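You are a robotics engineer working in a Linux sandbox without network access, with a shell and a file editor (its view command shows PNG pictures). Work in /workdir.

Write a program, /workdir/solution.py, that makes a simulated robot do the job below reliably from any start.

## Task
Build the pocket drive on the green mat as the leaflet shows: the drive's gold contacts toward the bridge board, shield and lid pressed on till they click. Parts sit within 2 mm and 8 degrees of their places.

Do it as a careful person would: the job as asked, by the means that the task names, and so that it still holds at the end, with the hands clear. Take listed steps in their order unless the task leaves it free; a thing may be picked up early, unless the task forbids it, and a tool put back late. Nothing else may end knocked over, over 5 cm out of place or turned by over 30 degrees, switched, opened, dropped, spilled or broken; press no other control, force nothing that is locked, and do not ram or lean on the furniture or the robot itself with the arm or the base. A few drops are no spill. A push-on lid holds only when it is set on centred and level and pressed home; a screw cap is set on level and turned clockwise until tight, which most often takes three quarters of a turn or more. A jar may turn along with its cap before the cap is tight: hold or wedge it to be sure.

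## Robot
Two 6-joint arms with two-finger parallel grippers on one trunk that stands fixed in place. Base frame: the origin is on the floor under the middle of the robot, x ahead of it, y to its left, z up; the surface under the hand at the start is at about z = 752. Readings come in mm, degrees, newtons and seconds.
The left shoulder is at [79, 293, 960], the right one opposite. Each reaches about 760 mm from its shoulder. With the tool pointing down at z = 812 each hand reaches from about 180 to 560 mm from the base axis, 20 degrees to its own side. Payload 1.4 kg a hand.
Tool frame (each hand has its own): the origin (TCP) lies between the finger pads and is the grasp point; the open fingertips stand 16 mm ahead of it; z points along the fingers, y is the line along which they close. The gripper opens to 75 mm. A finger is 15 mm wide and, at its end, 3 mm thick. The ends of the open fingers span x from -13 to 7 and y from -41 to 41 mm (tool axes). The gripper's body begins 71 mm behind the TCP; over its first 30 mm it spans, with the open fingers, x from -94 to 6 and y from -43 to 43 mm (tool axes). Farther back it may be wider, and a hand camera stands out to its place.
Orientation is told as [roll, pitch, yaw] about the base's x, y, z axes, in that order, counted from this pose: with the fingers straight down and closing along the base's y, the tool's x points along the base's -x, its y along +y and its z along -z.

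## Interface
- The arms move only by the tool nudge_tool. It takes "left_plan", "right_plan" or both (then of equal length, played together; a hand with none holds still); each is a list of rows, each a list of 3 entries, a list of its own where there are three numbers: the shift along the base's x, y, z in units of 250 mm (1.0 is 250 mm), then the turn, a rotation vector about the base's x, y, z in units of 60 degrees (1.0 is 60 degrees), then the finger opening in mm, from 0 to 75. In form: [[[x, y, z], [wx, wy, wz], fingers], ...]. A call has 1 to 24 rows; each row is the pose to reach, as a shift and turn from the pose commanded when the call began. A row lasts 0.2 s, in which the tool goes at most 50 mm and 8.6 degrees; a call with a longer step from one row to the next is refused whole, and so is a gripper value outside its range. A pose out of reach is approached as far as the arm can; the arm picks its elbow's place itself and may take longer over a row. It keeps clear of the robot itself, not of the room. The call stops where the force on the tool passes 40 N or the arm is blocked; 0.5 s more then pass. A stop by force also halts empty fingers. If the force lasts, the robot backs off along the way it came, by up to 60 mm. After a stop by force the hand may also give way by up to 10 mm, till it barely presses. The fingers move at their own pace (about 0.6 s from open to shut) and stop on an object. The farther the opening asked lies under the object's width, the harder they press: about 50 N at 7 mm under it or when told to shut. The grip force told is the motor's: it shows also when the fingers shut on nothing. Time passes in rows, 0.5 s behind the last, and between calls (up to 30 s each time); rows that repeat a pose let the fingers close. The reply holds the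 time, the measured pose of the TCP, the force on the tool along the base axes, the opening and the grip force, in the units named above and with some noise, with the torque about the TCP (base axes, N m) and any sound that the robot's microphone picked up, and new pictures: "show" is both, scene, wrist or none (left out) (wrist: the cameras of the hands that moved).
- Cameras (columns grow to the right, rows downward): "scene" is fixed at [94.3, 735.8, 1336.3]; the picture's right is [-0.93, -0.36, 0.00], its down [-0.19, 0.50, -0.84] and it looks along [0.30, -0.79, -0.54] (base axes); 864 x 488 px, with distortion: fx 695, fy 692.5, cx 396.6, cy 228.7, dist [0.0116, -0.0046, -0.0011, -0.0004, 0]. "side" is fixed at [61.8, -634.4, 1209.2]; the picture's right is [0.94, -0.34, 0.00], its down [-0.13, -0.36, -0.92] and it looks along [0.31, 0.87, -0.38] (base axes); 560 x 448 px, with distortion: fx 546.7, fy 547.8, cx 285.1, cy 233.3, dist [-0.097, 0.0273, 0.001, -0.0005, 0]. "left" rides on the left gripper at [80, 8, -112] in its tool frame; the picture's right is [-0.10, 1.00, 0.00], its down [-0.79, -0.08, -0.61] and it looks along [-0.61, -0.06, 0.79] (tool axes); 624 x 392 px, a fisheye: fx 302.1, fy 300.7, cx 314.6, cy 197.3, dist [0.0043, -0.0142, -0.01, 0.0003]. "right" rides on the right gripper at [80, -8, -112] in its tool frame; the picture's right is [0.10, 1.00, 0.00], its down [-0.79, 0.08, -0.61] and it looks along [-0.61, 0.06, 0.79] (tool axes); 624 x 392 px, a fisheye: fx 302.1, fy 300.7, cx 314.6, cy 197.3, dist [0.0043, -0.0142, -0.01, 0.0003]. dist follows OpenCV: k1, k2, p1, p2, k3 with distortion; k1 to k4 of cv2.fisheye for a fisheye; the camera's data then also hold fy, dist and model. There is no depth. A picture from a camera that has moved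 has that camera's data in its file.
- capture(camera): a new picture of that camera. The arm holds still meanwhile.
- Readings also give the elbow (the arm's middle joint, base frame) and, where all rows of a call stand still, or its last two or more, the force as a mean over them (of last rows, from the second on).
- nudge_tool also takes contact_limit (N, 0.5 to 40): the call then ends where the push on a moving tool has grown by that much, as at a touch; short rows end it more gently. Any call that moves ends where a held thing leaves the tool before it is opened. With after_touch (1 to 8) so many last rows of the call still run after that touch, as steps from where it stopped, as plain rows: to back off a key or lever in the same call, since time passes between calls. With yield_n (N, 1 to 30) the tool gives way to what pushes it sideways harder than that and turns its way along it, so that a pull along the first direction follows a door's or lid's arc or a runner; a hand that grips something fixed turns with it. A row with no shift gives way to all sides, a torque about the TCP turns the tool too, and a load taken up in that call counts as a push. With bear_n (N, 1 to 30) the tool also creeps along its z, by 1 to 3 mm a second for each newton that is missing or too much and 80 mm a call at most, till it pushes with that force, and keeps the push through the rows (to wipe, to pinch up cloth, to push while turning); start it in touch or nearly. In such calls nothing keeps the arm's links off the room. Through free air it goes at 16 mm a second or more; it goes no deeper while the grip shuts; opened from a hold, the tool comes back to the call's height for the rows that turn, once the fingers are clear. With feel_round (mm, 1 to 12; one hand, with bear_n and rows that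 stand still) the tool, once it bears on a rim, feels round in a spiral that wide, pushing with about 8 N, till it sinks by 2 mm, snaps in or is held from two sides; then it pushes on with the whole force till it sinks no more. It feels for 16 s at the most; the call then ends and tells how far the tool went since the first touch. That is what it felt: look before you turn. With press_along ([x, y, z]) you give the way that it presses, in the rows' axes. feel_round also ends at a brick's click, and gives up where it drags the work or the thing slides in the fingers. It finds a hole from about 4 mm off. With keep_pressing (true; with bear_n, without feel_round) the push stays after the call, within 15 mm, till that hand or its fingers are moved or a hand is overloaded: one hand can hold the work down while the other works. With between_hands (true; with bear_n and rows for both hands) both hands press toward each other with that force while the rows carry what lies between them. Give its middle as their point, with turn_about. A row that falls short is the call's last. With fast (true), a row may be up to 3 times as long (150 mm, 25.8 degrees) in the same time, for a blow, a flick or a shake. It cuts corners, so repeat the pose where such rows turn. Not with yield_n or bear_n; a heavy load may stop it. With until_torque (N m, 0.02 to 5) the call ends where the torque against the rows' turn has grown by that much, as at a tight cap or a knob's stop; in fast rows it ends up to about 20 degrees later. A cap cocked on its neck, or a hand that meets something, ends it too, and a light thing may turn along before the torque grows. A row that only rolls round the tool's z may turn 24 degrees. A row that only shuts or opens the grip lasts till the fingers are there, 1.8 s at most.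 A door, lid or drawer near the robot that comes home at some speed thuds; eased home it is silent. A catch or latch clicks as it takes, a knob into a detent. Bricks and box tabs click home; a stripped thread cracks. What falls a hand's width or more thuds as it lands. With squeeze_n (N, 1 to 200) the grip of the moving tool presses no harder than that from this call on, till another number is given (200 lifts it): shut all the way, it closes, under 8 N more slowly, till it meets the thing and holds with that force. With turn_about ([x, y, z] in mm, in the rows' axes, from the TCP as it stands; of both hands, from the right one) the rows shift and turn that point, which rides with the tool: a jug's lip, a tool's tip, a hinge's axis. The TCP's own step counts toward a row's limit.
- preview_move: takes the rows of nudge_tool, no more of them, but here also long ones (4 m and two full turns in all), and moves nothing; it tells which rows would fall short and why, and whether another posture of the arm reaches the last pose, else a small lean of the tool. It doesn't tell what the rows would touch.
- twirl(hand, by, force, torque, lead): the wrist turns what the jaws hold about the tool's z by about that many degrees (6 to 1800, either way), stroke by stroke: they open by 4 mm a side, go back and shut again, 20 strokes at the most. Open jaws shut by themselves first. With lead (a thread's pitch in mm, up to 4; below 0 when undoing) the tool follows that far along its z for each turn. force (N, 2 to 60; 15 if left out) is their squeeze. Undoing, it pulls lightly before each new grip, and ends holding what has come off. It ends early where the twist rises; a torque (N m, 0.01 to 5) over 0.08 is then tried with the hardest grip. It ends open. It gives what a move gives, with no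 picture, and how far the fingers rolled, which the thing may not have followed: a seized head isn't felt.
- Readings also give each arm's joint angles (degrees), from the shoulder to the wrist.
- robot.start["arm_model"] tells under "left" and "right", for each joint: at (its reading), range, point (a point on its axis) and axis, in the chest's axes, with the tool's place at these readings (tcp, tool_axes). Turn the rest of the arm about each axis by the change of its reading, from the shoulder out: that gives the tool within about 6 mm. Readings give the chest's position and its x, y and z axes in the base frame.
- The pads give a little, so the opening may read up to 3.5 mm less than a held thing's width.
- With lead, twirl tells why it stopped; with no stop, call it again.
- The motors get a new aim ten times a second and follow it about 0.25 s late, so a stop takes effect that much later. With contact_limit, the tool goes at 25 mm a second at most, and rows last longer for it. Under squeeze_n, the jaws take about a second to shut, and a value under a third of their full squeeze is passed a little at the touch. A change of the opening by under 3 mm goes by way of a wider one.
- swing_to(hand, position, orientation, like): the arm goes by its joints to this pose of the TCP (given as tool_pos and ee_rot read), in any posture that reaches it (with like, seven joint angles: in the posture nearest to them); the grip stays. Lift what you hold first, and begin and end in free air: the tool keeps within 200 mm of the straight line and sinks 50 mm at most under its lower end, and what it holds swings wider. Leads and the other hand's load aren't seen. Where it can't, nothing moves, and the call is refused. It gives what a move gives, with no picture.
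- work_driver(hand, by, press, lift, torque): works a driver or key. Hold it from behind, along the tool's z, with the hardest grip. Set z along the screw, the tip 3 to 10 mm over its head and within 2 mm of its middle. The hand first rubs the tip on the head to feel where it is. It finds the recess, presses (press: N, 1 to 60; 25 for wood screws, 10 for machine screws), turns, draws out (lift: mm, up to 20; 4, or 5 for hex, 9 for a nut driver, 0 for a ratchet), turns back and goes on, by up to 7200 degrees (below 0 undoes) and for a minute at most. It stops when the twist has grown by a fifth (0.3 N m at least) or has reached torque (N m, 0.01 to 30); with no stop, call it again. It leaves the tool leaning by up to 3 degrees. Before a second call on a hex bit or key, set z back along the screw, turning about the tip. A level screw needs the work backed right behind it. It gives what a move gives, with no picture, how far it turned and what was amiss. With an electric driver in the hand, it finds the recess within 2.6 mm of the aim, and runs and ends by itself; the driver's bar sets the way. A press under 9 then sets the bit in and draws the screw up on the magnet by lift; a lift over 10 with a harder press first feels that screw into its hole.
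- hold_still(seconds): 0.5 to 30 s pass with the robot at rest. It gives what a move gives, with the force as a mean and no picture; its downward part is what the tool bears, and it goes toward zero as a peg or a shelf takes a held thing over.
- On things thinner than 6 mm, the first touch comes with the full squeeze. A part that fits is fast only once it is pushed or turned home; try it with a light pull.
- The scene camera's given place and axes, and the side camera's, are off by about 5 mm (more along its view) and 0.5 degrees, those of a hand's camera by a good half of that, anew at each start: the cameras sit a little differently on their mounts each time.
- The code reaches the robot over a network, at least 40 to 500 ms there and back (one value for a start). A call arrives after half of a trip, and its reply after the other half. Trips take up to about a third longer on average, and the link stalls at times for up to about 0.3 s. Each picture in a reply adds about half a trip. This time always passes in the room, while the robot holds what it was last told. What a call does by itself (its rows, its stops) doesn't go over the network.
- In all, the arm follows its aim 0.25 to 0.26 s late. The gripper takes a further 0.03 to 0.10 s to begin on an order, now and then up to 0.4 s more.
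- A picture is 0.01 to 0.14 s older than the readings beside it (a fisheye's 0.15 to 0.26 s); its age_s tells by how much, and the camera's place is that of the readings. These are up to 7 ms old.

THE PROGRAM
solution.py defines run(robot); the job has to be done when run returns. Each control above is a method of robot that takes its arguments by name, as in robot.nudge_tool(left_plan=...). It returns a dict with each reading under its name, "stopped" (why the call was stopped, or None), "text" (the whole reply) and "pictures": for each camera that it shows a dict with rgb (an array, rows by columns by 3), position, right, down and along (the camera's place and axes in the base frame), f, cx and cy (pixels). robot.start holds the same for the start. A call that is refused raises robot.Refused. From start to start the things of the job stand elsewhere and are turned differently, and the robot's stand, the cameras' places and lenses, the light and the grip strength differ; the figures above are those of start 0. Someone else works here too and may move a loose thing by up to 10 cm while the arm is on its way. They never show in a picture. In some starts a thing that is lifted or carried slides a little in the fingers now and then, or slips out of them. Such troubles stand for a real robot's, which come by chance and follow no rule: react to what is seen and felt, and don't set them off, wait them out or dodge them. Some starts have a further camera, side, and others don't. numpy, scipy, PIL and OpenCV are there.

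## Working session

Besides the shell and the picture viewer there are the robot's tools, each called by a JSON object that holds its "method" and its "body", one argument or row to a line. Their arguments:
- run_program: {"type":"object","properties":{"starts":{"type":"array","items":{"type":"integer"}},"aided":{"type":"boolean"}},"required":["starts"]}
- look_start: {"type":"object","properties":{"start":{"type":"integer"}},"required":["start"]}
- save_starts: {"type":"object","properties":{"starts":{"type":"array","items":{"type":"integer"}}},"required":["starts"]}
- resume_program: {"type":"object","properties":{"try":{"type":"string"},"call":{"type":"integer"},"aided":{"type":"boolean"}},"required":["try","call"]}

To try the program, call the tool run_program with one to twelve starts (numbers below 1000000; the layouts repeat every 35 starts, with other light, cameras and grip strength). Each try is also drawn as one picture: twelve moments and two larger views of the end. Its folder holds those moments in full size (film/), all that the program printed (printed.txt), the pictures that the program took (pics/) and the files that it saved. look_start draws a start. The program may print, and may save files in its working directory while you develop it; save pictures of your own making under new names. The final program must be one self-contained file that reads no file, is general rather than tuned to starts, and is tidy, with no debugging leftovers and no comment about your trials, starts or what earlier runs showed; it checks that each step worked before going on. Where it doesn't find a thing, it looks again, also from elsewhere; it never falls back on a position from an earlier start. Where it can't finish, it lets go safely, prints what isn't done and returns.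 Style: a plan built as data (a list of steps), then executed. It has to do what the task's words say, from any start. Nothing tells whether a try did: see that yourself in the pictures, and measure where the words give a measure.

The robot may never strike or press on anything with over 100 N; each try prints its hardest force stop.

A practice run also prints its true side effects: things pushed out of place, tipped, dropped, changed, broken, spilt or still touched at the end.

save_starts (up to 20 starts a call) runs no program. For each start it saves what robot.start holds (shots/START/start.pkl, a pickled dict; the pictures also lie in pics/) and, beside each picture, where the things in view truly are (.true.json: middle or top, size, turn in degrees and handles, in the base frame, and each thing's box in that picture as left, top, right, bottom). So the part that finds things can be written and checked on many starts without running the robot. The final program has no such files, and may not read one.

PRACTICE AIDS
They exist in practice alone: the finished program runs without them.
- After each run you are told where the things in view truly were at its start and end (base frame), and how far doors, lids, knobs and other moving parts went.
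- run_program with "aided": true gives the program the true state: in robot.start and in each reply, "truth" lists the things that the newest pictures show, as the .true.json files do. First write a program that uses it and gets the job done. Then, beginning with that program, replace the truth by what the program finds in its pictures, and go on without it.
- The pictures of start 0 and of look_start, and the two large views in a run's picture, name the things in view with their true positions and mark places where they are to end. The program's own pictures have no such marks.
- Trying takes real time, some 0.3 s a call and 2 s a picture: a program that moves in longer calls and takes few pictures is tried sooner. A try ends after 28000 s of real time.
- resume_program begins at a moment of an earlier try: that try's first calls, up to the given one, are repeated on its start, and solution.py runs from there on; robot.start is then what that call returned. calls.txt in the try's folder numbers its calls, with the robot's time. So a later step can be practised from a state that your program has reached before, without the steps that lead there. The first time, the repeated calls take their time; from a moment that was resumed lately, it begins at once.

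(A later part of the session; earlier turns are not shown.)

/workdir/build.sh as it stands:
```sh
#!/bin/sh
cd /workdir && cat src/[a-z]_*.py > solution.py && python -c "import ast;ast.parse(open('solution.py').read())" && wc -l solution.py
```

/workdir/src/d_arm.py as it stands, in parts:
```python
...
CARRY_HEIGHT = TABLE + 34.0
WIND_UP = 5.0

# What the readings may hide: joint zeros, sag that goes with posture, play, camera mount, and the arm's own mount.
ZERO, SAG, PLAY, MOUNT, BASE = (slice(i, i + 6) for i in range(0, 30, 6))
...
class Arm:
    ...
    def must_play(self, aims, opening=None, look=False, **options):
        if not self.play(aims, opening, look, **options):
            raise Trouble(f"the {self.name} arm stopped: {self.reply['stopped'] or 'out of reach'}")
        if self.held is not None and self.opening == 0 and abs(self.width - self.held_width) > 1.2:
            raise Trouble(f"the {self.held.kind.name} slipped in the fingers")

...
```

```bash
cd /workdir && cat src/f_plan.py
```

```text
# ---------------------------------------------------------------- choosing arms, grips and places

PITCHES = (0, 8, -8, 16, -16, 24, -24, 32, 38, -40)
ROLLS = {DRIVE: (0, 5, -5, 9, -9, 13, -13), LID: (0, 4, -4, 6.5, -6.5)}
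PICK_GAPS, RELEASE_GAP = (12.0, 6.5), 5.5
DETOUR = 6.0
TIP_OVER = 80.0
# The lower edges of the gripper's body and of the camera, in the hand's frame.
BULK = np.array([(x, y, 87.0) for x in (-6, 94) for y in (-43, -14, 14, 43)] + [(-100, y, 108.0) for y in (-28, 0, 28)])


@functools.lru_cache(None)
def finger_points(opening):
    """Points on the lower part of both fingers, in the hand's frame."""
    points = []
    for z in (0, 1, 3, 5, 8, 12, 18, 25):
        back, thickness = np.interp(z, (0, 1, 25), (4.8, 6.7, 26.9)), np.interp(z, (0, 1, 25), (2.3, 2.7, 7.5))
        for share in np.linspace(0, 1, 6):
            outer = thickness + share * (min(thickness, 3) - thickness)
            points += [(share * (back + 5.5) - 5.5, s * (opening / 2 + y), z) for s in (1, -1) for y in (0, outer)]
    return np.array(points)


class Grips:
    """All ways to hold a kind of part. Those that lean or are off centre cost more; they serve to reach farther.

    `picks` are the hand poses for taking the part up; they differ from `poses` where the hand rolls sideways for that.
    """

    def __init__(self, kind):
        ways = []
        for number, hold in enumerate(kind.holds):
            T, width = hold.pose, hold.width
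            slides = (0, 14, -14, 28, -28) + (40, -40) * (kind is not DRIVE) if width > 50 else (0,)
            pitches = [pitch for pitch in PITCHES if abs(pitch) <= hold.pitch and (pitch > -30 or not kind.big)]
            for pitch, slide, roll in itertools.product(pitches, slides, ROLLS.get(kind, (0,))):
                raised = max(0.0, 5.5 * abs(math.sin(math.radians(pitch))) - hold.sink)
                lean = pose((slide, 0, raised), (0, -pitch, 0))
                sink = max(0.0, T[2, 3] + width / 2 * abs(math.sin(math.radians(roll))) - kind.half[2] + 3.2)
                cost = hold.cost + (pitch / 9) ** 2 + (slide / 16) ** 2 + T[2, 3] / 10 + 2.5 * abs(roll)
                ways.append((T @ lean, T @ pose((0, 0, -sink * bool(roll)), (roll, 0, 0)) @ lean, width, cost, number,
                             hold.firm and abs(pitch) <= 8 and abs(slide) <= 14 and not roll))
        self.poses, self.picks, self.widths, self.costs, self.holds, self.exact = map(np.array, zip(*ways))
        self.on_pick = [np.array([carry(T, np.vstack([finger_points(min(75.0, width + gap)), BULK]))
                                  for T, width in zip(self.picks, self.widths)]) for gap in PICK_GAPS]

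    def fingers(self, gap):
        return np.array([carry(T, finger_points(width + gap)) for T, width in zip(self.poses, self.widths)])


@dataclass
class Move:
    """One arm takes a part by a grip to a goal: a spot on the mat or, if `seat` is given, a seat in the case."""
    cost: float
    arm: Arm
    thing: Thing
    hold: int
    pick: np.ndarray
    grip: np.ndarray
    width: float
    opening: float
    goal: np.ndarray
    seat: np.ndarray = None
    final: bool = True


class Planner:
    def __init__(self, world):
        self.world = world
        self.grips = {kind: Grips(kind) for kinds in LIES.values() for kind in kinds}

    def strain(self, arm, hands, fine=False):
        """Cost of true hand poses: 0 well within reach, infinite out of it or too near the leaflet's stand."""
        room = arm.room(hands) - 7.0 * fine
        bulk = BULK @ np.swapaxes(hands[..., :3, :3], -1, -2) + hands[..., None, :3, 3]
        clear = (bulk[..., 0] - 0.4 * (bulk[..., 2] - TABLE) < self.world.mat_bounds()[1][0] + 30).all(-1)
        costs = np.where((room > 3) & clear, np.square(np.maximum(0, 14 - room) / 7), np.inf)
        if bulk[..., 2].min() < TABLE + 32:
            costs = costs + 30.0 * hits(bulk, self.world.boxes(), 6.0) + np.where(bulk[..., 2].min(-1) < TABLE + 7, np.inf, 0)
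        return costs

    def crowding(self, thing):
        """For each opening and each grip, the cost of what stands in the fingers' way where a thing lies."""
        place, costs = thing.place, []
        boxes = self.world.boxes(thing, thing.middle) + [(place @ T, half) for T, half in thing.riders]
        boxes = [(T, half) for T, half in boxes if norm(T[:2, 3] - place[:2, 3]) < 130 + norm(half[:2])]
        for points in self.grips[thing.kind].on_pick:
            fingers = carry(place, points)
            costs.append(2.0 * len(costs) + 2.0 * hits(fingers, boxes, 4.0)
                         + 30.0 * hits(fingers, boxes, 0.5) + np.where(fingers[..., 2].min(1) < TABLE - 1, np.inf, 0))
        return np.array(costs)

    def pick_costs(self, arm, thing, crowding):
        """Cost of each grip on a thing where it lies."""
        grips = self.grips[thing.kind]
        failures = sum(12.0 * (grips.holds == hold) for hold in thing.failed_holds)
        return grips.costs + crowding.min(0) + failures + self.strain(arm, thing.place @ grips.picks)

    def seat_costs(self, kind, seat):
        """Cost of each grip at a seat: the fingers have to find room, and the camera has to see the case."""
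        grips = self.grips[kind]
        earlier = [k for k in list(SEATS)[:list(SEATS).index(kind)] if not self.world.inside(k)]
        blocks = self.world.case.shape.blocks + [b.at(T) for k in earlier for T in SEATS[k][:COUNTS[k]] for b in k.shape.blocks]
        boxes = [box for block in blocks for box in block_boxes(block)]
        fingers = carry(seat, np.concatenate([grips.fingers(0), grips.fingers(RELEASE_GAP)], 1)[grips.exact])
        hidden = np.maximum(0, inv(seat @ grips.poses[grips.exact])[:, 0, 3]) / 12
        costs = np.full(len(grips.exact), np.inf)
        costs[grips.exact] = np.where(hits(fingers, boxes, 0.5), np.inf, hidden + 1.5 * hits(fingers, boxes, 1.5))
        return costs

    def carry_costs(self, arm, kind, costs, goals, fine=False):
        """Cost of each goal with each grip; only the cheapest grips are worked out."""
        chosen = [i for i in np.argsort(costs)[:16] if np.isfinite(costs[i])]
        total = np.full((len(goals), len(costs)), np.inf)
        for i in chosen:
            total[:, i] = costs[i] + self.strain(arm, goals @ self.grips[kind].poses[i], fine)
        return total

    def best_move(self, thing, goals, extra=0.0, grip_costs=0.0, fine=False):
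        """The cheapest move of a thing to one of these goals, each with its extra cost."""
        grips, crowding, moves = self.grips[thing.kind], self.crowding(thing), []
        for arm in self.world.arms:
            costs = self.carry_costs(arm, thing.kind, self.pick_costs(arm, thing, crowding) + grip_costs, goals, fine)
            costs += np.reshape(extra, (-1, 1)) + 0.3 * (arm is not self.world.active)
            goal, i = np.unravel_index(costs.argmin(), costs.shape)
            opening = min(75.0, grips.widths[i] + PICK_GAPS[crowding[:, i].argmin()])
            moves.append(Move(costs[goal, i], arm, thing, grips.holds[i], grips.picks[i], grips.poses[i], grips.widths[i],
                              opening, goals[goal]))
        return min(moves, key=lambda move: move.cost)

    def free_spots(self, thing):
        """Poses on the mat where a thing would lie with room for the fingers round it, and how cramped they are."""
        world, kind = self.world, thing.kind
        room, (low, high) = world.free_room(thing), world.mat_bounds()
        spots = np.array([flat(x, y, TABLE, yaw) for x in np.arange(low[0] + 30, high[0] - 30, 18)
                          for y in np.arange(low[1] + 30, high[1] - 30, 18) for yaw in range(0, 360, 30)])
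        outline = np.array([(x * kind.half[0], y * kind.half[1], 0, 1) for x in np.linspace(-1, 1, 7) for y in (-1, 0, 1)])
        cells = np.round(((spots @ outline.T)[:, :2] - world.plot.corner[:, None]) / world.plot.step).astype(int)
        least = room[np.clip(cells[:, 0], 0, room.shape[0] - 1), np.clip(cells[:, 1], 0, room.shape[1] - 1)].min(1)
        roomy = least >= min(16, least.max())
        return spots[roomy], np.square(np.maximum(0, 34 - least[roomy]) / 12) + np.where(least.max() < 6, np.inf, 0)

    def handy_spots(self, thing):
        """Free spots, each with a cost that is low where both arms get at it well and it is not far."""
        spots, cramped = self.free_spots(thing)
        reach = [self.strain(arm, spots @ self.grips[thing.kind].poses[0]) for arm in self.world.arms]
        far = norm(spots[:, :2, 3] - thing.place[:2, 3], axis=1) / 300
        return spots, cramped + far, np.minimum(reach, 10).sum(0)

    def onward_costs(self, kind, spots, goals, grip_costs):
        """For each spot, the least cost of taking a part from there to one of the goals."""
        best = np.full(len(spots), np.inf)
        for arm in self.world.arms:
            at_goal = np.min([self.grips[kind].costs + costs + self.strain(arm, goal @ self.grips[kind].poses, kind is not CASE)
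                              for goal, costs in zip(goals, grip_costs)], 0)
            best = np.minimum(best, self.carry_costs(arm, kind, at_goal, spots).min(1))
        return best

    def by_way_of_mat(self, thing, goals, grip_costs):
        """The move to a free spot from which the goals are best reached; failing that, to a handier spot."""
        spots, costs, unhandy = self.handy_spots(thing)
        onward = np.minimum(self.onward_costs(thing.kind, spots, goals, grip_costs), 30 + unhandy)
        move = self.best_move(thing, spots, costs + onward)
        move.cost, move.final = move.cost + DETOUR, False
        return move

    def toward_seat(self, things, seats):
        """The next move that gets one of these things into one of these seats."""
        kind = things[0].kind
        goals, grip_costs = [self.world.case.place @ seat for seat in seats], [self.seat_costs(kind, s) for s in seats]
        moves = []
        for thing in things:
            for seat, goal, costs in zip(seats, goals, grip_costs):
                moves.append(self.best_move(thing, goal[None], grip_costs=costs, fine=True))
                moves[-1].seat = seat
        if min(move.cost for move in moves) > DETOUR + 1:
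            moves += [self.by_way_of_mat(thing, goals, grip_costs) for thing in things]
        return reachable(min(moves, key=lambda move: move.cost))

    def toward_upright(self, thing):
        """The next move for an upset part: onto the free mat, and tipped over toward upright if that can be done."""
        kind, grips = thing.kind, self.grips[thing.kind]
        spots, costs, unhandy = self.handy_spots(thing)
        tips = []
        if kind is not kind.sort and tilt_of(thing.place) < 12:
            axes = [np.array(axis, float) for axis in ((1, 0, 0), (-1, 0, 0), (0, 1, 0), (0, -1, 0))]
            for axis in (a for a in axes if (rot(90 * a) @ kind.up)[2] > kind.up[2] + 0.5):
                turn = pose(turn=TIP_OVER * axis)
                turn[2, 3] = -carry(turn, kind.shape.points)[:, 2].min()
                fitting = (np.abs(grips.poses[:, :3, 1] @ axis) > 0.9) & ((turn @ grips.poses)[:, 2, 2] > 0.72)
                tips.append(self.best_move(thing, spots @ turn, costs + unhandy / 2, np.where(fitting, 0.0, np.inf)))
        tip = min(tips, key=lambda move: move.cost, default=None)
        if tip is not None and tip.cost < 44:
            return tip
        clear = np.minimum(norm(spots[:, :2, 3] - thing.place[:2, 3], axis=1), 60)
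        return reachable(self.best_move(thing, spots, 2 * costs + unhandy - clear / 10 * bool(tips)))

    def rest_for(self, arm):
        """A free spot for the part that an arm holds."""
        thing = arm.held
        spots, costs, unhandy = self.handy_spots(thing)
        costs = costs + unhandy / 2 + self.strain(arm, spots @ thing.move.grip)
        return reachable(dataclasses.replace(thing.move, cost=costs.min(), goal=spots[costs.argmin()], seat=None))

    def site_costs(self, sites, todo):
        """For each pose of the case, about what the work that is left would cost. `todo` holds (kind, seats) pairs."""
        total = np.zeros(len(sites))
        crowding = {thing: self.crowding(thing) for thing in self.world.known()}
        picks = {(arm, thing): self.pick_costs(arm, thing, crowding[thing]) for arm in self.world.arms for thing in crowding}
        for kind, seats in todo:
            best = np.full(len(sites), np.inf)
            for seat in seats:
                at_seat = self.seat_costs(kind, seat)
                for arm in self.world.arms:
                    direct = np.min([picks[arm, t] for t in self.world.known(kind)] + [self.grips[kind].costs + DETOUR], 0)
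                    best = np.minimum(best, self.carry_costs(arm, kind, direct + at_seat, sites @ seat, True).min(1))
            total += best
        return total

    def toward_site(self, todo, content):
        """The next move of the case toward a good place to build, or None if it may stay.

        If `content`, it stays wherever the work can be done at all.
        """
        case = self.world.case
        stay = self.site_costs(case.place[None], todo)[0]
        if content and np.isfinite(stay):
            return None
        spots, cramped = self.free_spots(case)
        costs = self.site_costs(spots, todo) + cramped
        if stay <= costs.min() + 2 * DETOUR and np.isfinite(stay):
            return None
        if not np.isfinite(costs).any():
            raise Trouble("there is no free place within reach for the case")
        move = self.best_move(case, spots, costs)
        if move.cost > costs.min() + 40:
            best = np.argsort(costs)[:12]
            move = self.by_way_of_mat(case, spots[best], costs[best] - costs.min())
        return None if stay <= move.cost + DETOUR / 2 and np.isfinite(stay) else reachable(move)

    def viewpoint(self, arm, point, distance, unlike=()):
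        """(cost, hand pose) from which the arm's camera sees a point well, if possible turned away from some yaws."""
        eye, hands, costs = inv(arm.tips)[:3, 3], [], []
        for pitch in (0, 12, 24, -12):
            for slant in (16, 25):
                ray = np.array([math.sin(math.radians(slant)), 0, -math.cos(math.radians(slant))])
                for yaw in range(0, 360, 15):
                    turn = turn_about(2, yaw) @ turn_about(1, -pitch)
                    hands.append(pose(point - turn @ (eye + distance * ray), turn))
                    hands[-1][2, 3] = max(hands[-1][2, 3], CARRY_HEIGHT + 4)
                    alike = sum(max(0, 90 - abs(wrap(yaw - other))) / 15 for other in unlike)
                    costs.append((pitch / 12) ** 2 + slant / 30 + alike)
        hands = np.array(hands)
        joints = arm.joints_for(hands)
        costs = costs + self.strain(arm, hands) + np.abs(joints - arm.joints).mean(1) / 40 + np.abs(joints[:, 5]) / 150
        return costs.min() + 1.5 * (arm is not self.world.active), hands[costs.argmin()]


def reachable(move):
    if not np.isfinite(move.cost):
        raise Trouble(f"no way was found to move the {move.thing.kind.name}")
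    return move
```

```bash
cd /workdir && sed -n 1,300p src/g_job.py
```

```text
# ---------------------------------------------------------------- handling

SQUEEZE = 30.0
OVERSHOOT = 2.5
CLEAR = 17.0
HOVER = 22.0
HIGH = 110.0
PRESS_LIMIT = 32.0
TOUCH_SPOT = (-11.0, 0.0, FLOOR)
# The lid goes on board end first, so that its wall passes the socket: (shift along, height, lean) of that end's edge.
LID_EDGE = flat(53.2, 0, 0)
LID_HOOKED = (2.0, 3.0, 4.5)
LID_WAY = [(0.0, 3.0, 4.5), (-2.2, 3.0, 4.5), (-2.4, 2.2, 3.0), (-2.4, 1.4, 1.5), (-2.2, 0.0, 0.0), (-2.0, -OVERSHOOT, 0.0)]
PRESS_SPOTS = {SHIELD: (0.0, 0.0), LID: (0.0, 28.0, -28.0)}
# How far a fitted part may seem to be from its seat: sideways, in height, in lean and in yaw.
TOLERANCES = {BOARD: (1.6, 1.4, 4.5, 5.0), BUMPER: (1.6, 1.2, 6.5, 7.0), DRIVE: (1.9, 1.4, 1.8, 3.0)}


class Aim:
    """Where to land a part next, given the landings that missed its seat."""

    def __init__(self):
        self.grid = np.mgrid[-2:2.01:0.1, -2:2.01:0.1].transpose(1, 2, 0)
        self.belief = np.exp(-np.square(self.grid).sum(-1) / (2 * 0.5 ** 2))

    def missed(self, offset):
        self.belief *= 1 - 0.85 * (np.abs(self.grid - offset).max(-1) < 0.6)

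    def target(self, seat):
        chance = cv2.GaussianBlur(self.belief, (0, 0), 5)
        return seat @ flat(*self.grid[np.unravel_index(chance.argmax(), chance.shape)], 0)


class Builder:
    def __init__(self, robot):
        self.robot, self.world = robot, World(robot)
        self.planner = Planner(self.world)
        self.parked, self.started, self.case_placed, self.last_sight = set(), False, False, None

    # -------- moving and looking

    def park(self, arm):
        if arm in self.parked:
            return
        if arm.hand[2, 3] < TABLE + HIGH:
            arm.rise(12.0)
        goal = flat(300, 380 * arm.side, TABLE + 197)
        inward = arm.base[:2] - arm.aim[:2, 3]
        inward *= max(0.0, 1 - 400 / norm(inward))
        lifted = moved(arm.aim, (*inward, max(0.0, TABLE + HIGH - arm.aim[2, 3])))
        arm.must_play(arm.line(arm.aim, lifted) + arm.arc(lifted, goal))
        self.parked.add(arm)

    def visit(self, arm, hand, opening=None, clearance=0.0):
        """Brings a hand to a true pose, with the other one out of the way, and looks from there."""
        self.park(self.world.arms[arm.side > 0])
        if arm in self.parked:
            clearance = max(clearance, 60.0)
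        self.parked.discard(arm)
        self.world.active = arm
        arm.travel(hand, opening, clearance)
        return self.world.see(arm)

    def look_at(self, point, distance=190.0, arms=None, unlike=()):
        """A picture of a point, from another side than these yaws if that can be; None if no camera gets there."""
        options = []
        for arm in arms or self.world.arms:
            margin = 50.0 * (self.world.close_looks[arm] < 2)
            options.append((*self.planner.viewpoint(arm, np.array(point), distance + margin, unlike), arm))
        cost, hand, arm = min(options, key=lambda option: option[0])
        if not np.isfinite(cost):
            return None
        try:
            return self.visit(arm, hand, 75.0, 25.0 * (self.world.close_looks[arm] < 2))
        except Trouble:
            if arm.reply["stopped"]:
                raise
            return None

    def look_round(self, point, count, distance=170.0, unlike=()):
        """Pictures of a point from so many sides, by an arm whose errors are known."""
        unlike = list(unlike)
        for _ in range(count):
            arms = [arm for arm in self.world.arms if self.world.close_looks[arm] >= 4]
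            sight = self.look_at(point, distance, arms, unlike) or self.look_at(point, distance, unlike=unlike)
            if sight is not None:
                unlike.append(yaw_of(sight.arm.hand))
                yield sight

    def take_in(self, sight, wanted=None):
        """Checks all that should show well in a picture, and notes what else it seems to show."""
        world = self.world
        for thing in sorted(world.loose, key=lambda t: (not t.measured, not t.kind.big, -t.score)):
            if thing.upset or not (thing.kind.big or world.close_looks[sight.arm]):
                continue
            near = norm(thing.middle - sight.camera[:3, 3]) < (320 if thing.kind.big else 250)
            if thing is not wanted and not (near and world.in_view(sight, thing) > 0.9):
                continue
            if thing.measured:
                if thing.kind.big and not world.spot(sight, thing):
                    if self.case_placed:
                        world.lose(thing)
                    else:
                        thing.measured, thing.score = False, 1.0
            elif world.missing(thing.kind) and not world.taken(thing.middle, thing.kind):
                if not world.hunt(sight, thing, 50.0 + 90.0 * (thing is wanted)):
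                    thing.score -= 0.5 + 1.0 * (thing is wanted)
        known = world.known()
        world.loose = [t for t in world.loose if t in known or (
            t.score > 0.3 and world.missing(t.kind) and not any(other.covers(t.middle, 4) for other in known))]
        world.glance(sight.view, sight.camera, sight.gain)
        lead = next((t for kind in (DRIVE, BOARD) for t in world.known(kind) if t.place[2, 3] > ON_REST - 3), None)
        if lead is not None and not self.case_placed:
            frame = lead.place @ inv(ON_TRAY[lead.kind])
            for kind in (kind for kind in ON_TRAY if world.missing(kind) and not world.fixtures):
                world.add(kind, frame @ ON_TRAY[kind], 1.95)
            world.fixtures = [(frame @ TRAY[0], TRAY[1])]

    def sweep_points(self):
        low, high = self.world.mat_bounds()
        shares = [(0.3, 0.8), (0.72, 0.8), (0.72, 0.5), (0.3, 0.5), (0.3, 0.2), (0.72, 0.2)]
        return [(*(low + share * (high - low)), TABLE) for share in np.array(shares)]

    def find(self, kind):
        """Looks, first where something like it was seen and then all over the mat, till all of a kind are known."""
        world = self.world
        sweep = [(point, distance) for distance in (270.0, 210.0) for point in self.sweep_points()]
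        for _ in range(30):
            hints = [t for t in world.loose if t.kind is kind and t not in world.known()]
            if not world.missing(kind) or not (hints or sweep):
                break
            hint = max(hints, key=lambda t: t.score, default=None)
            if hint is not None:
                sight = self.look_at(hint.place[:3, 3])
                if sight is None:
                    world.loose.remove(hint)
            else:
                sight = self.look_at(*sweep.pop(0), unlike=[yaw_of(arm.hand) for arm in world.arms])
            if sight is not None:
                self.take_in(sight, hint)
                self.calibrate(sight.arm)
        for _ in range(world.missing(kind)):
            world.lose(world.add(kind, flat(*self.sweep_points()[3]), 0.0))

    def calibrate(self, arm):
        """Looks at large parts from several sides till the arm's errors are known."""
        world = self.world
        for attempt in range(8):
            if world.close_looks[arm] >= 4:
                return
            large = sorted((t for t in world.loose if t.kind.big and not t.upset),
                           key=lambda t: norm(t.middle - arm.base) - 100 * t.score)
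            if large:
                thing = large[attempt // 2 % len(large)]
                sight = self.look_at(thing.place[:3, 3], arms=[arm], unlike=[yaw_of(arm.hand)] * bool(attempt))
            else:
                thing, sight = None, self.look_at(self.sweep_points()[attempt % 6], 270.0, arms=[arm])
            if sight is not None:
                self.take_in(sight, thing)
        if world.close_looks[arm] < 2:
            raise Trouble(f"the {arm.name} arm could not take its bearings")

    def examine(self, thing):
        """Finds an upset part, and works out from several sides how it lies."""
        world, last = self.world, thing.middle
        thing.measured = False
        nearest = sorted(self.sweep_points(), key=lambda point: norm(point - last))
        for point, distance in [(last, 190.0), (last, 230.0)] + [(point, 250.0) for point in nearest * 2]:
            sight = self.look_at(point, distance, unlike=[yaw_of(arm.hand) for arm in world.arms] * (distance > 200))
            if sight is None:
                continue
            world.steady(sight)
            guesses = world.search(sight, thing)
            if guesses and apart(guesses[0].place, sight.camera)[0] > 215 and not thing.kind.big:
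                sight = self.look_at(guesses[0].place[:3, 3], 170.0) or sight
                world.steady(sight)
                guesses = world.search(sight, thing)
            if not guesses:
                continue
            for other in itertools.chain([sight], self.look_round(guesses[0].place[:3, 3], 2, 160.0 + 30 * thing.kind.big,
                                                                  [yaw_of(sight.arm.hand)])):
                if other is not sight:
                    world.steady(other)
                for guess in guesses:
                    guess.add(other.view, other.gain, inv(other.camera), 0.25)
            best = min(guesses, key=lambda guess: np.mean(guess.misfits))
            trace("examined", [(g.kind.up, np.array(g.misfits)) for g in guesses], to_state(best.place))
            trace_truth(thing.kind.name.split()[-1])
            if sum(misfit < 1 for misfit in best.misfits) >= 2:
                return world.adopt(thing, best)
        raise Trouble(f"the {thing.kind.name} was not found")

    # -------- taking up and putting down

    def pick(self, move):
        """Takes a part up. Tells False, with nothing in the hand, if it is not where the move was planned for."""
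        world, arm, thing = self.world, move.arm, move.thing
        trace("move", arm.name, thing.kind.name, to_six(move.pick), to_six(move.goal), move.cost, move.seat is not None)
        if world.close_looks[arm] < 4:
            self.calibrate(arm)
            return False
        planned = thing.place
        sight = self.visit(arm, planned @ move.pick @ flat(0, 0, HOVER), 75.0, 10.0 * thing.upset)
        world.steady(sight, thing)
        if thing.upset:
            world.measure(sight, thing, 0.3)
        elif not world.spot(sight, thing, 0.3):
            world.lose(thing)
            raise Trouble(f"the {thing.kind.name} is not where it was")
        distance, angle = apart(planned, thing.place)
        trace("pick", thing.kind.name, to_six(thing.place), "moved", distance, angle, "doubt", world.height_doubt(arm))
        trace_truth(thing.kind.name.split()[-1])
        if distance > 8 or angle > 10:
            return False
        arm.set_fingers(move.opening)
        self.grasp(move, thing.place, move.pick)
        return True

    def grasp(self, move, place, grip):
        """Comes down round a part with the fingers open, grips it and lifts it a little."""
        world, arm, thing = self.world, move.arm, move.thing
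        thing.move = move
        try:
            arm.settle(place @ grip, thing.kind.half[2] + 4.0)
            arm.set_fingers(0.0, squeeze_n=SQUEEZE)
            off = to_six(inv(grip) @ inv(place) @ arm.hand)
            trace("gripped", off, arm.width, move.width)
            if arm.width < 1.0 or abs(arm.width - move.width) > (6.0 if thing.upset else 0.5 + move.width / 25):
                raise Trouble(f"the fingers did not close on the {thing.kind.name} as they should")
        except Trouble:
            thing.failed_holds.append(move.hold)
            world.lose(thing)
            raise
        thing.failed_holds = []
        world.take(arm, thing, inv(grip @ from_six(off * (1, 0, 1, 0, 1, 0))))
        arm.rise(14.0, look=True)
        self.check_held(world.see(arm))

    def check_held(self, sight):
        thing = sight.arm.held
        in_hand = self.world.measure_held(sight)
        if in_hand is not None:
            thing.in_hand = in_hand
        elif not thing.upset:
            thing.upset = True
            raise Trouble(f"the {thing.kind.name} does not sit in the fingers as it should")

    def let_go(self, arm, gap):
        arm.ease_open(min(75.0, arm.width + gap))
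        self.world.release(arm)
        arm.rise(18.0)

    def set_down(self, move):
        arm, thing = move.arm, move.thing
        hand = move.goal @ move.grip
        self.check_held(self.visit(arm, moved(hand, (0, 0, HOVER)), clearance=10.0 * thing.upset))
        points = np.vstack([carry(thing.in_hand, thing.kind.shape.points), finger_points(2.0)])
        arm.drop_to(moved(hand, (0, 0, TABLE - carry(hand, points)[:, 2].min() - 2.0)), 16.0, look=False)
        for _ in range(3):
            if arm.pressing() < 1.0:
                arm.shift(2.0)
        self.let_go(arm, 9.5)

    # -------- fitting

    def locate_case(self, sight):
        world = self.world
        world.disturb(world.case, 0.3)
        if not world.spot(sight, world.case, 0.12):
            world.lose(world.case)
            raise Trouble("the case is not where it was")

    def observe(self, arm, where):
        """Looks how far the held part is from a pose in the case. The lid hides the case, so the readings have to do."""
        sight, thing = self.world.see(arm), arm.held
        self.last_sight = sight
        if thing.kind.big:
            self.check_held(sight)
        if thing.kind is not LID:
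            self.locate_case(sight)
        trace_truth(thing.kind.name.split()[-1], "lower", "bridge")
        return to_six(inv(where) @ inv(self.world.case.place) @ thing.place)

    def hand_for(self, arm, where):
        return self.world.case.place @ where @ inv(arm.held.in_hand)

    def lower(self, arm, where, height, touching=False):
        """Brings the held part down to this height over a pose in the case, where it may be `touching` something."""
        goal = moved(where, (0, 0, height))
        arm.drop_to(self.hand_for(arm, goal), max(8.0, CLEAR - goal[2, 3]))
        arm.learn_lag(touching)

    def touch_down(self, move):
        """Rests a small part on the case's floor to learn how high it sits in the fingers, and regrips it if need be."""
        arm, thing, spot = move.arm, move.thing, pose(TOUCH_SPOT, move.seat[:3, :3])
        for _ in range(3):
            self.lower(arm, spot, -3.5, touching=True)
            for _ in range(3):
```

```bash
cd /workdir && sed -n 300,600p src/g_job.py; cat dev/tr.sh dev/show.py dev/tt.py
```

```text
            for _ in range(3):
                if arm.pressing() < 2.2:
                    arm.shift(2.0, look=True)
            off = self.observe(arm, spot)
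            thing.in_hand = thing.gripped = thing.in_hand @ flat(0, 0, -off[2])
            wrong = (inv(thing.in_hand) - move.grip)[2, 3]
            trace("touch", off, "pressing", arm.pressing(), "grip off by", wrong)
            self.check_held(self.last_sight)
            if -1.5 < wrong < 2.0:
                return
            self.regrip(move)
        raise Trouble(f"the {thing.kind.name} cannot be held at the right height")

    def regrip(self, move):
        """Lets go of the part where it stands on the case's floor, and grips it anew."""
        place = flat(*move.thing.place[:2, 3], TABLE + FLOOR, yaw_of(move.thing.place))
        move.arm.ease_open(move.width + PICK_GAPS[1])
        self.grasp(move, place, move.grip)

    def land(self, move, target):
        """Sets the held part on its seat, or on what is in the way, and tells how far from the seat it came to rest."""
        arm, kind = move.arm, move.thing.kind
        self.lower(arm, target, max(-OVERSHOOT, ENTRY[kind] - 4.5), touching=True)
        off = self.observe(arm, move.seat)
        trace("landed", kind.name, off, "pressing", arm.pressing())
        for _ in range(4):
            if kind in (BOARD, DRIVE) and 0.7 < off[2] < ENTRY[kind] - 0.7 and arm.pressing() < 4.0:
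                arm.shift(min(5.0, off[2] + 1.5), look=True)
                off = self.observe(arm, move.seat)
                trace("deeper", off, "pressing", arm.pressing())
        return off

    def land_lid(self, move, target):
        """Hooks the lid over the board end, draws it against the posts there and lays it down."""
        arm = move.arm

        def on_way(along, height, lean):
            return target @ LID_EDGE @ pose((along, 0, height), (0, lean, 0)) @ inv(LID_EDGE)

        self.lower(arm, self.lid_aside(move), 0.0)
        self.check_held(sight := self.world.see(arm))
        self.locate_case(sight)
        self.lower(arm, on_way(*LID_HOOKED), 7.0)
        trace("lid hover", self.observe(arm, on_way(*LID_HOOKED)))
        self.lower(arm, on_way(*LID_HOOKED), 0.0, touching=True)
        off = self.observe(arm, move.seat)
        edge = carry(move.seat @ from_six(off), LID_EDGE[:3, 3]) - carry(move.seat, LID_EDGE[:3, 3])
        trace("hooked", off, edge, "pressing", arm.pressing())
        if edge[2] < LID_HOOKED[1] + 1.8:
            arm.must_play([arm.command_for(self.hand_for(arm, on_way(*step))) for step in LID_WAY], look=True)
            off = self.observe(arm, move.seat)
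            trace("laid", off, "pressing", arm.pressing())
        self.world.disturb(self.world.case, 2.0)
        return np.r_[0.0, edge[1], off[2] + 0.5 * abs(off[4]), off[3:]]

    @staticmethod
    def lid_aside(move):
        """A pose of the held lid from which the camera sees one end of the case."""
        return moved(move.seat, (0, 0, 14.0)) @ move.grip @ flat(24, 0, 0) @ inv(move.grip)

    def insert(self, move):
        world, arm, thing, seat, kind = self.world, move.arm, move.thing, move.seat, move.thing.kind
        first = moved(seat, (0, 0, ENTRY[kind] + 6.0)) if kind.big else pose(np.add(TOUCH_SPOT, (0, 0, 16.0)), seat[:3, :3])
        sight = self.visit(arm, self.hand_for(arm, self.lid_aside(move) if kind is LID else first))
        self.check_held(sight)
        self.locate_case(sight)
        aim, arm.snapped = Aim(), False
        for attempt in range(4 if kind is LID else 9):
            if attempt % 3 == 0 and kind is not LID:
                if not kind.big:
                    self.touch_down(move)
                self.lower(arm, seat, ENTRY[kind] + 4.0)
                trace("hover", self.observe(arm, seat))
            off = (self.land_lid if kind is LID else self.land)(move, aim.target(seat))
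            if arm.snapped or (off[2] < (1.5 if kind is LID else 1.0) and np.abs(off[:2]).max() < 1.8):
                self.let_go(arm, RELEASE_GAP)
                world.fit_in(thing, seat)
                thing.checked, thing.clicked = False, arm.snapped
                return
            aim.missed(off[:2])
        raise Trouble(f"the {kind.name} does not go into its place")

    def free_seats(self, kind):
        seats = SEATS[kind]
        if kind is SHIELD and self.world.inside(BOARD):
            seats = [self.world.inside(BOARD)[0].seat @ inv(SEATS[BOARD][0]) @ seat for seat in seats]
        return [seat for seat in seats if all(apart(seat, t.seat)[0] > 5 for t in self.world.inside(kind))]

    # -------- the steps of the plan

    def survey(self):
        world, pictures = self.world, self.robot.start["pictures"]
        if not self.started:
            self.started = True
            views = [View(pictures[name]) for name in ("scene", "side") if name in pictures]
            views = [(view, view.told, mat_gain(view.rgb)) for view in views]
            views += [(sight.view, sight.camera, sight.gain) for sight in map(world.see, world.arms)]
            views = [(view, camera, gain) for view, camera, gain in views if gain is not None]
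            for view in views:
                world.map_mat(*view, 1.0)
            for view in views:
                world.glance(*view)
        for kind in [*COUNTS] * 2:
            self.find(kind)
        for t in world.loose:
            trace("found", t.kind.name, t.measured, t.upset, world.state[t.slot])

    def gather(self):
        """Brings all upset parts to stand upright on the mat; those that may lie on others come first."""
        order = [CASE, LID, DRIVE, SHIELD, BUMPER, BOARD]
        for _ in range(12):
            upset = sorted((t for t in self.world.loose if t.upset), key=lambda t: order.index(t.kind.sort))
            if not upset:
                return
            self.examine(upset[0])
            if upset[0].upset:
                move = self.planner.toward_upright(upset[0])
                if self.pick(move):
                    self.set_down(move)
        raise Trouble(f"the {upset[0].kind.name} cannot be stood upright")

    def place_case(self):
        for _ in range(8):
            todo = [(kind, [seat]) for kind in SEATS if kind is not SHIELD for seat in self.free_seats(kind)]
            todo += [(SHIELD, SEATS[SHIELD])] * (not self.world.inside(SHIELD))
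            move = self.planner.toward_site(todo, content=self.case_placed)
            if move is None:
                self.case_placed = True
                return
            if self.pick(move):
                self.set_down(move)
                self.case_placed = move.final
                for sight in self.look_round(move.goal[:3, 3], 1, 190.0):
                    self.locate_case(sight)
        raise Trouble("the case could not be brought within reach")

    def fit(self, kind, count=1):
        for _ in range(10):
            if len(self.world.inside(kind)) >= count:
                return
            if any(t.upset for t in self.world.loose) or self.world.missing(kind):
                raise Trouble("a part is not where it was")
            move = self.planner.toward_seat(self.world.known(kind), self.free_seats(kind))
            if self.pick(move):
                (self.set_down if move.seat is None else self.insert)(move)
        raise Trouble(f"the {kind.name} could not be brought to the case")

    def check(self, *kinds):
        """Looks from several sides whether these parts sit in their seats, as far as nothing covers them."""
        world = self.world
        things = [t for t in world.fitted if t.kind in kinds and not t.checked and not world.inside(LID)
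                  and not (t.kind is BUMPER and world.inside(DRIVE))]
        if not things:
            return
        seats = [min(SEATS[t.kind], key=lambda seat: apart(seat, t.seat)[0]) for t in things]
        guesses = {t: Guess(t.kind, t.shape, seat, 1.5, 0.15) for t, seat in zip(things, seats)}
        for count, sight in enumerate(self.look_round(world.case.middle, 4), 1):
            self.locate_case(sight)
            for thing, guess in guesses.items():
                guess.add(world.without_neighbours(sight, thing), sight.gain, inv(sight.camera) @ world.case.place, 0.22)
                off = guess.offset
                sizes = np.abs(off[:2]).max(), abs(off[2]), norm(off[3:5]), abs(off[5])
                thing.checked = sum(m < 1 for m in guess.misfits) >= 2 and np.less(sizes, TOLERANCES[thing.kind]).all()
                trace("checked", thing.kind.name, off, thing.checked)
            if all(thing.checked for thing in things):
                break
        trace_truth("bumper", "bridge", "drive", "shield")
        for thing, guess in guesses.items():
            if thing.checked:
                world.fit_in(thing, guess.start @ from_six(guess.offset * (1, 1, 0, 0, 0, 1)))
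            else:
                world.lose(thing)
        if not all(thing.checked for thing in things):
            raise Trouble(f"a {next(t for t in things if not t.checked).kind.name} sits askew")

    def press(self, kind):
        """Presses on a fitted part with the shut fingers till it clicks."""
        world = self.world
        thing = world.inside(kind)[0]
        arm, yaw = thing.move.arm, yaw_of(thing.move.grip)
        for along in PRESS_SPOTS[kind]:
            if thing.clicked:
                break
            top = thing.place @ flat(along, 0, kind.half[2], yaw)
            sight = self.visit(arm, moved(top, (0, 0, 12.0)), 75.0)
            world.measure(sight, world.case, 0.12)
            top = thing.place @ flat(along, 0, kind.half[2], yaw)
            arm.snapped = False
            arm.set_fingers(1.0)
            arm.drop_to(moved(top, (0, 0, -4.0)), 14.0, look=False)
            while not arm.snapped and arm.force[2] < PRESS_LIMIT and arm.pressing() < 20.0 and arm.hand[2, 3] > top[2, 3] - 6:
                arm.shift(2.5)
            arm.rise(max(0.0, arm.pressing()) + 16.0, look=True)
            thing.clicked = arm.snapped
            trace_truth(kind.name.split()[-1], "lower", "bridge")
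        if not thing.clicked:
            world.lose(thing)
            raise Trouble(f"the {kind.name} did not click")
        if kind is SHIELD and not world.inside(BOARD)[0].riders:
            world.fasten(thing, world.inside(BOARD)[0])
            world.inside(BOARD)[0].checked = False

    def clear_hands(self):
        for arm in self.world.arms:
            self.park(arm)

    # -------- when something went wrong

    def recover(self):
        """Frees the hands and lifts them clear. What they still hold is set down on the mat."""
        world = self.world
        for thing in world.fitted:
            thing.checked = False
        for arm in (arm for arm in world.arms if arm not in self.parked):
            if arm.held is not None and (arm.opening > 0 or arm.width < 1.0):
                world.lose(arm.held)
            if arm.held is None and arm.opening < 70:
                arm.ease_open(min(75.0, max(arm.opening, arm.width + PICK_GAPS[1])))
            elif arm.held is not None:
                arm.held.upset, arm.held_width = True, arm.width
            arm.play(arm.way_up(arm.aim[2, 3] + max(0.0, TABLE + 40 - arm.hand[2, 3]))[1] or [arm.aim])
            if arm.held is not None:
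                self.set_down(self.planner.rest_for(arm))

    def give_up(self):
        """Lets go of all, low over the mat if that can still be done, and takes the hands away."""
        for attempt in range(3):
            try:
                if attempt == 2:
                    for arm in self.world.arms:
                        arm.ease_open(75.0)
                        arm.held = None
                else:
                    self.recover()
                return self.clear_hands()
            except (Trouble, self.robot.Refused):
                continue


# ---------------------------------------------------------------- the plan

MOST_TROUBLES = 16

PLAN = [("find the parts", Builder.survey),
        ("stand up parts that fell or sit askew", Builder.gather),
        ("bring the case within reach", Builder.place_case),
        ("bridge board onto its pins", Builder.fit, BOARD),
        ("check the bridge board", Builder.check, BOARD),
        ("shield over the chip", Builder.fit, SHIELD),
        ("press the shield till it clicks", Builder.press, SHIELD),
        *[(f"bumper {count} into its pocket", Builder.fit, BUMPER, count) for count in (1, 2, 3, 4)],
        ("check the bumpers", Builder.check, BOARD, BUMPER),
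        ("drive between the bumpers, contacts toward the board", Builder.fit, DRIVE),
        ("check the drive", Builder.check, DRIVE),
        ("lid on", Builder.fit, LID),
        ("press the lid till it clicks", Builder.press, LID),
        ("hands clear", Builder.clear_hands)]


def run(robot):
    """Works through the plan. After a trouble it starts at the top again; each step skips what is done already."""
    builder, number = Builder(robot), 0
    for attempt in range(MOST_TROUBLES):
        try:
            if attempt:
                builder.recover()
            for number, (name, action, *arguments) in enumerate(PLAN):
                trace("=====", name)
                action(builder, *arguments)
            print("The pocket drive is built.")
            return
        except (Trouble, robot.Refused) as trouble:
            trace("TROUBLE", trouble)
            print(f"{PLAN[number][0]}: {trouble}"[:120])
    builder.give_up()
    print("Not done: " + "; ".join(name for name, *_ in PLAN[number:-1]))
#!/bin/sh
# tr.sh RUN FROM TO : trace lines of these calls, shortened
awk -v a=${2:-0} -v b=${3:-9999} '$1>=a && $1<=b' /workdir/runs/$1/trace.txt | sed -E 's/ +/ /g; s/\[ /[/g; s/ \]/]/g; s/ q \[[^]]*\]//; s/(lower case half|blue corner |green bridge |brass chip |small bare |ribbed case )/ /' | grep -v -E "${V:-^$}" | cut -c1-${W:-170}
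from lib import *
def fits(run):
    out=[]
    with open(f'/workdir/runs/{run}/fits.pkl','rb') as f:
        while True:
            try: out.append(pickle.load(f))
            except EOFError: return out
def picture(run,call):
    fs=sorted(f for f in glob.glob(f'/workdir/runs/{run}/pics/*.png') if not os.path.basename(f).startswith('000'))
    fs.sort(key=lambda f:int(os.path.basename(f).split('_')[0]))
    calls=sorted({f['call'] for f in fits(run)}|{int(l.split()[0]) for l in open(f'/workdir/runs/{run}/trace.txt') if ' PIC' in l})
    if not os.environ.get('BACK'): calls=sorted({int(l.split()[0]) for l in open(f'/workdir/runs/{run}/trace.txt') if ' PIC' in l}); return loadpic(fs[calls.index(call)])
    return loadpic(fs[calls.index(call)-len(calls)])
def shape_of(f): return Shape([Block(*b) for b in f['blocks']])
if __name__=='__main__':
    run=sys.argv[1]; F=fits(run); ims=[]; s=int(os.environ.get('S',3)); box=eval(os.environ.get('BOX','(170,20,460,250)')); cols=int(os.environ.get('C',2))
    for a in sys.argv[2:]:
        plain=a.endswith('p'); c=int(a.rstrip('p')); fs=[f for f in F if f['call']==c]
        v=picture(run,c)
        items=[(shape_of(f),f['T']) for f in fs if f['T'] is not None]
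        im=overlay(v,items or [(BUMPER.shape,flat(0,0,100))],s,box=box,plain=plain or not items); cv2.putText(im,a,(5,22),0,.8,(0,255,255),2); ims.append(im)
    cv2.imwrite('/workdir/view/s1.png',vcat([hcat(ims[i:i+cols]) for i in range(0,len(ims),cols)]))
"""tt.py RUN from to word... : truth of things in the case frame at each call with a picture"""
from t31 import *
run=sys.argv[1]; a,b=map(int,sys.argv[2:4]); words=sys.argv[4:]
C=calls(run); last=None
for n,c in C.items():
    tr=c['reply'].get('truth') or []
    if not a<=n<=b or not tr: continue
    case=next((t for t in tr if t['name']=='lower case half'),None); out=[]
    for t in tr:
        if any(w in t['name'] for w in words) and t['name'].split()[0] not in('parts','donor','board','burnt'):
            p=np.array(t['centre'],float)
            if case and math.dist(p[:2],case['centre'][:2])<62: q=carry(inv(flat(*case['centre'],case['yaw'])),p); s=f"in {q[0]:.1f},{q[1]:.1f}"
            elif math.dist(p[:2],c['hand'][:2,3])<30: s=f"{p[0]:.0f},{p[1]:.0f}"
            else: continue
            out.append(f"{t['name'].split()[-1]} {s} t{t['tilt']} z{t['foot_top_z'][0]-752:.0f}-{t['foot_top_z'][1]-752:.0f}")
    s=' | '.join(out)
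    if s!=last: print(n,s,'F',c['reply'][c['arm']+'_force'])
    last=s
```

```bash
cd /workdir && python - <<'E'
import re
s=open('src/g_job.py').read()
s=s.replace("""            if arm.width < 1.0 or abs(arm.width - move.width) > (6.0 if thing.upset else 0.5 + move.width / 25):""","""            if arm.width < EMPTY or abs(arm.width + PAD_GIVE - move.width) > (6.0 if thing.upset else 1.5):""")
s=s.replace("(arm.opening > 0 or arm.width < 1.0)","(arm.opening > 0 or arm.width < EMPTY)")
open('src/g_job.py','w').write(s)
s=open('src/d_arm.py').read()
s=s.replace("WIND_UP = 5.0\n","WIND_UP = 5.0\nEMPTY, PAD_GIVE = 0.35, 0.8\n")
s=s.replace("if self.held is not None and self.opening == 0 and abs(self.width - self.held_width) > 1.2:","if self.held is not None and self.opening == 0 and (self.width < EMPTY or abs(self.width - self.held_width) > 1.2):")
open('src/d_arm.py','w').write(s)
E
./build.sh
```

```text
2316 solution.py
```

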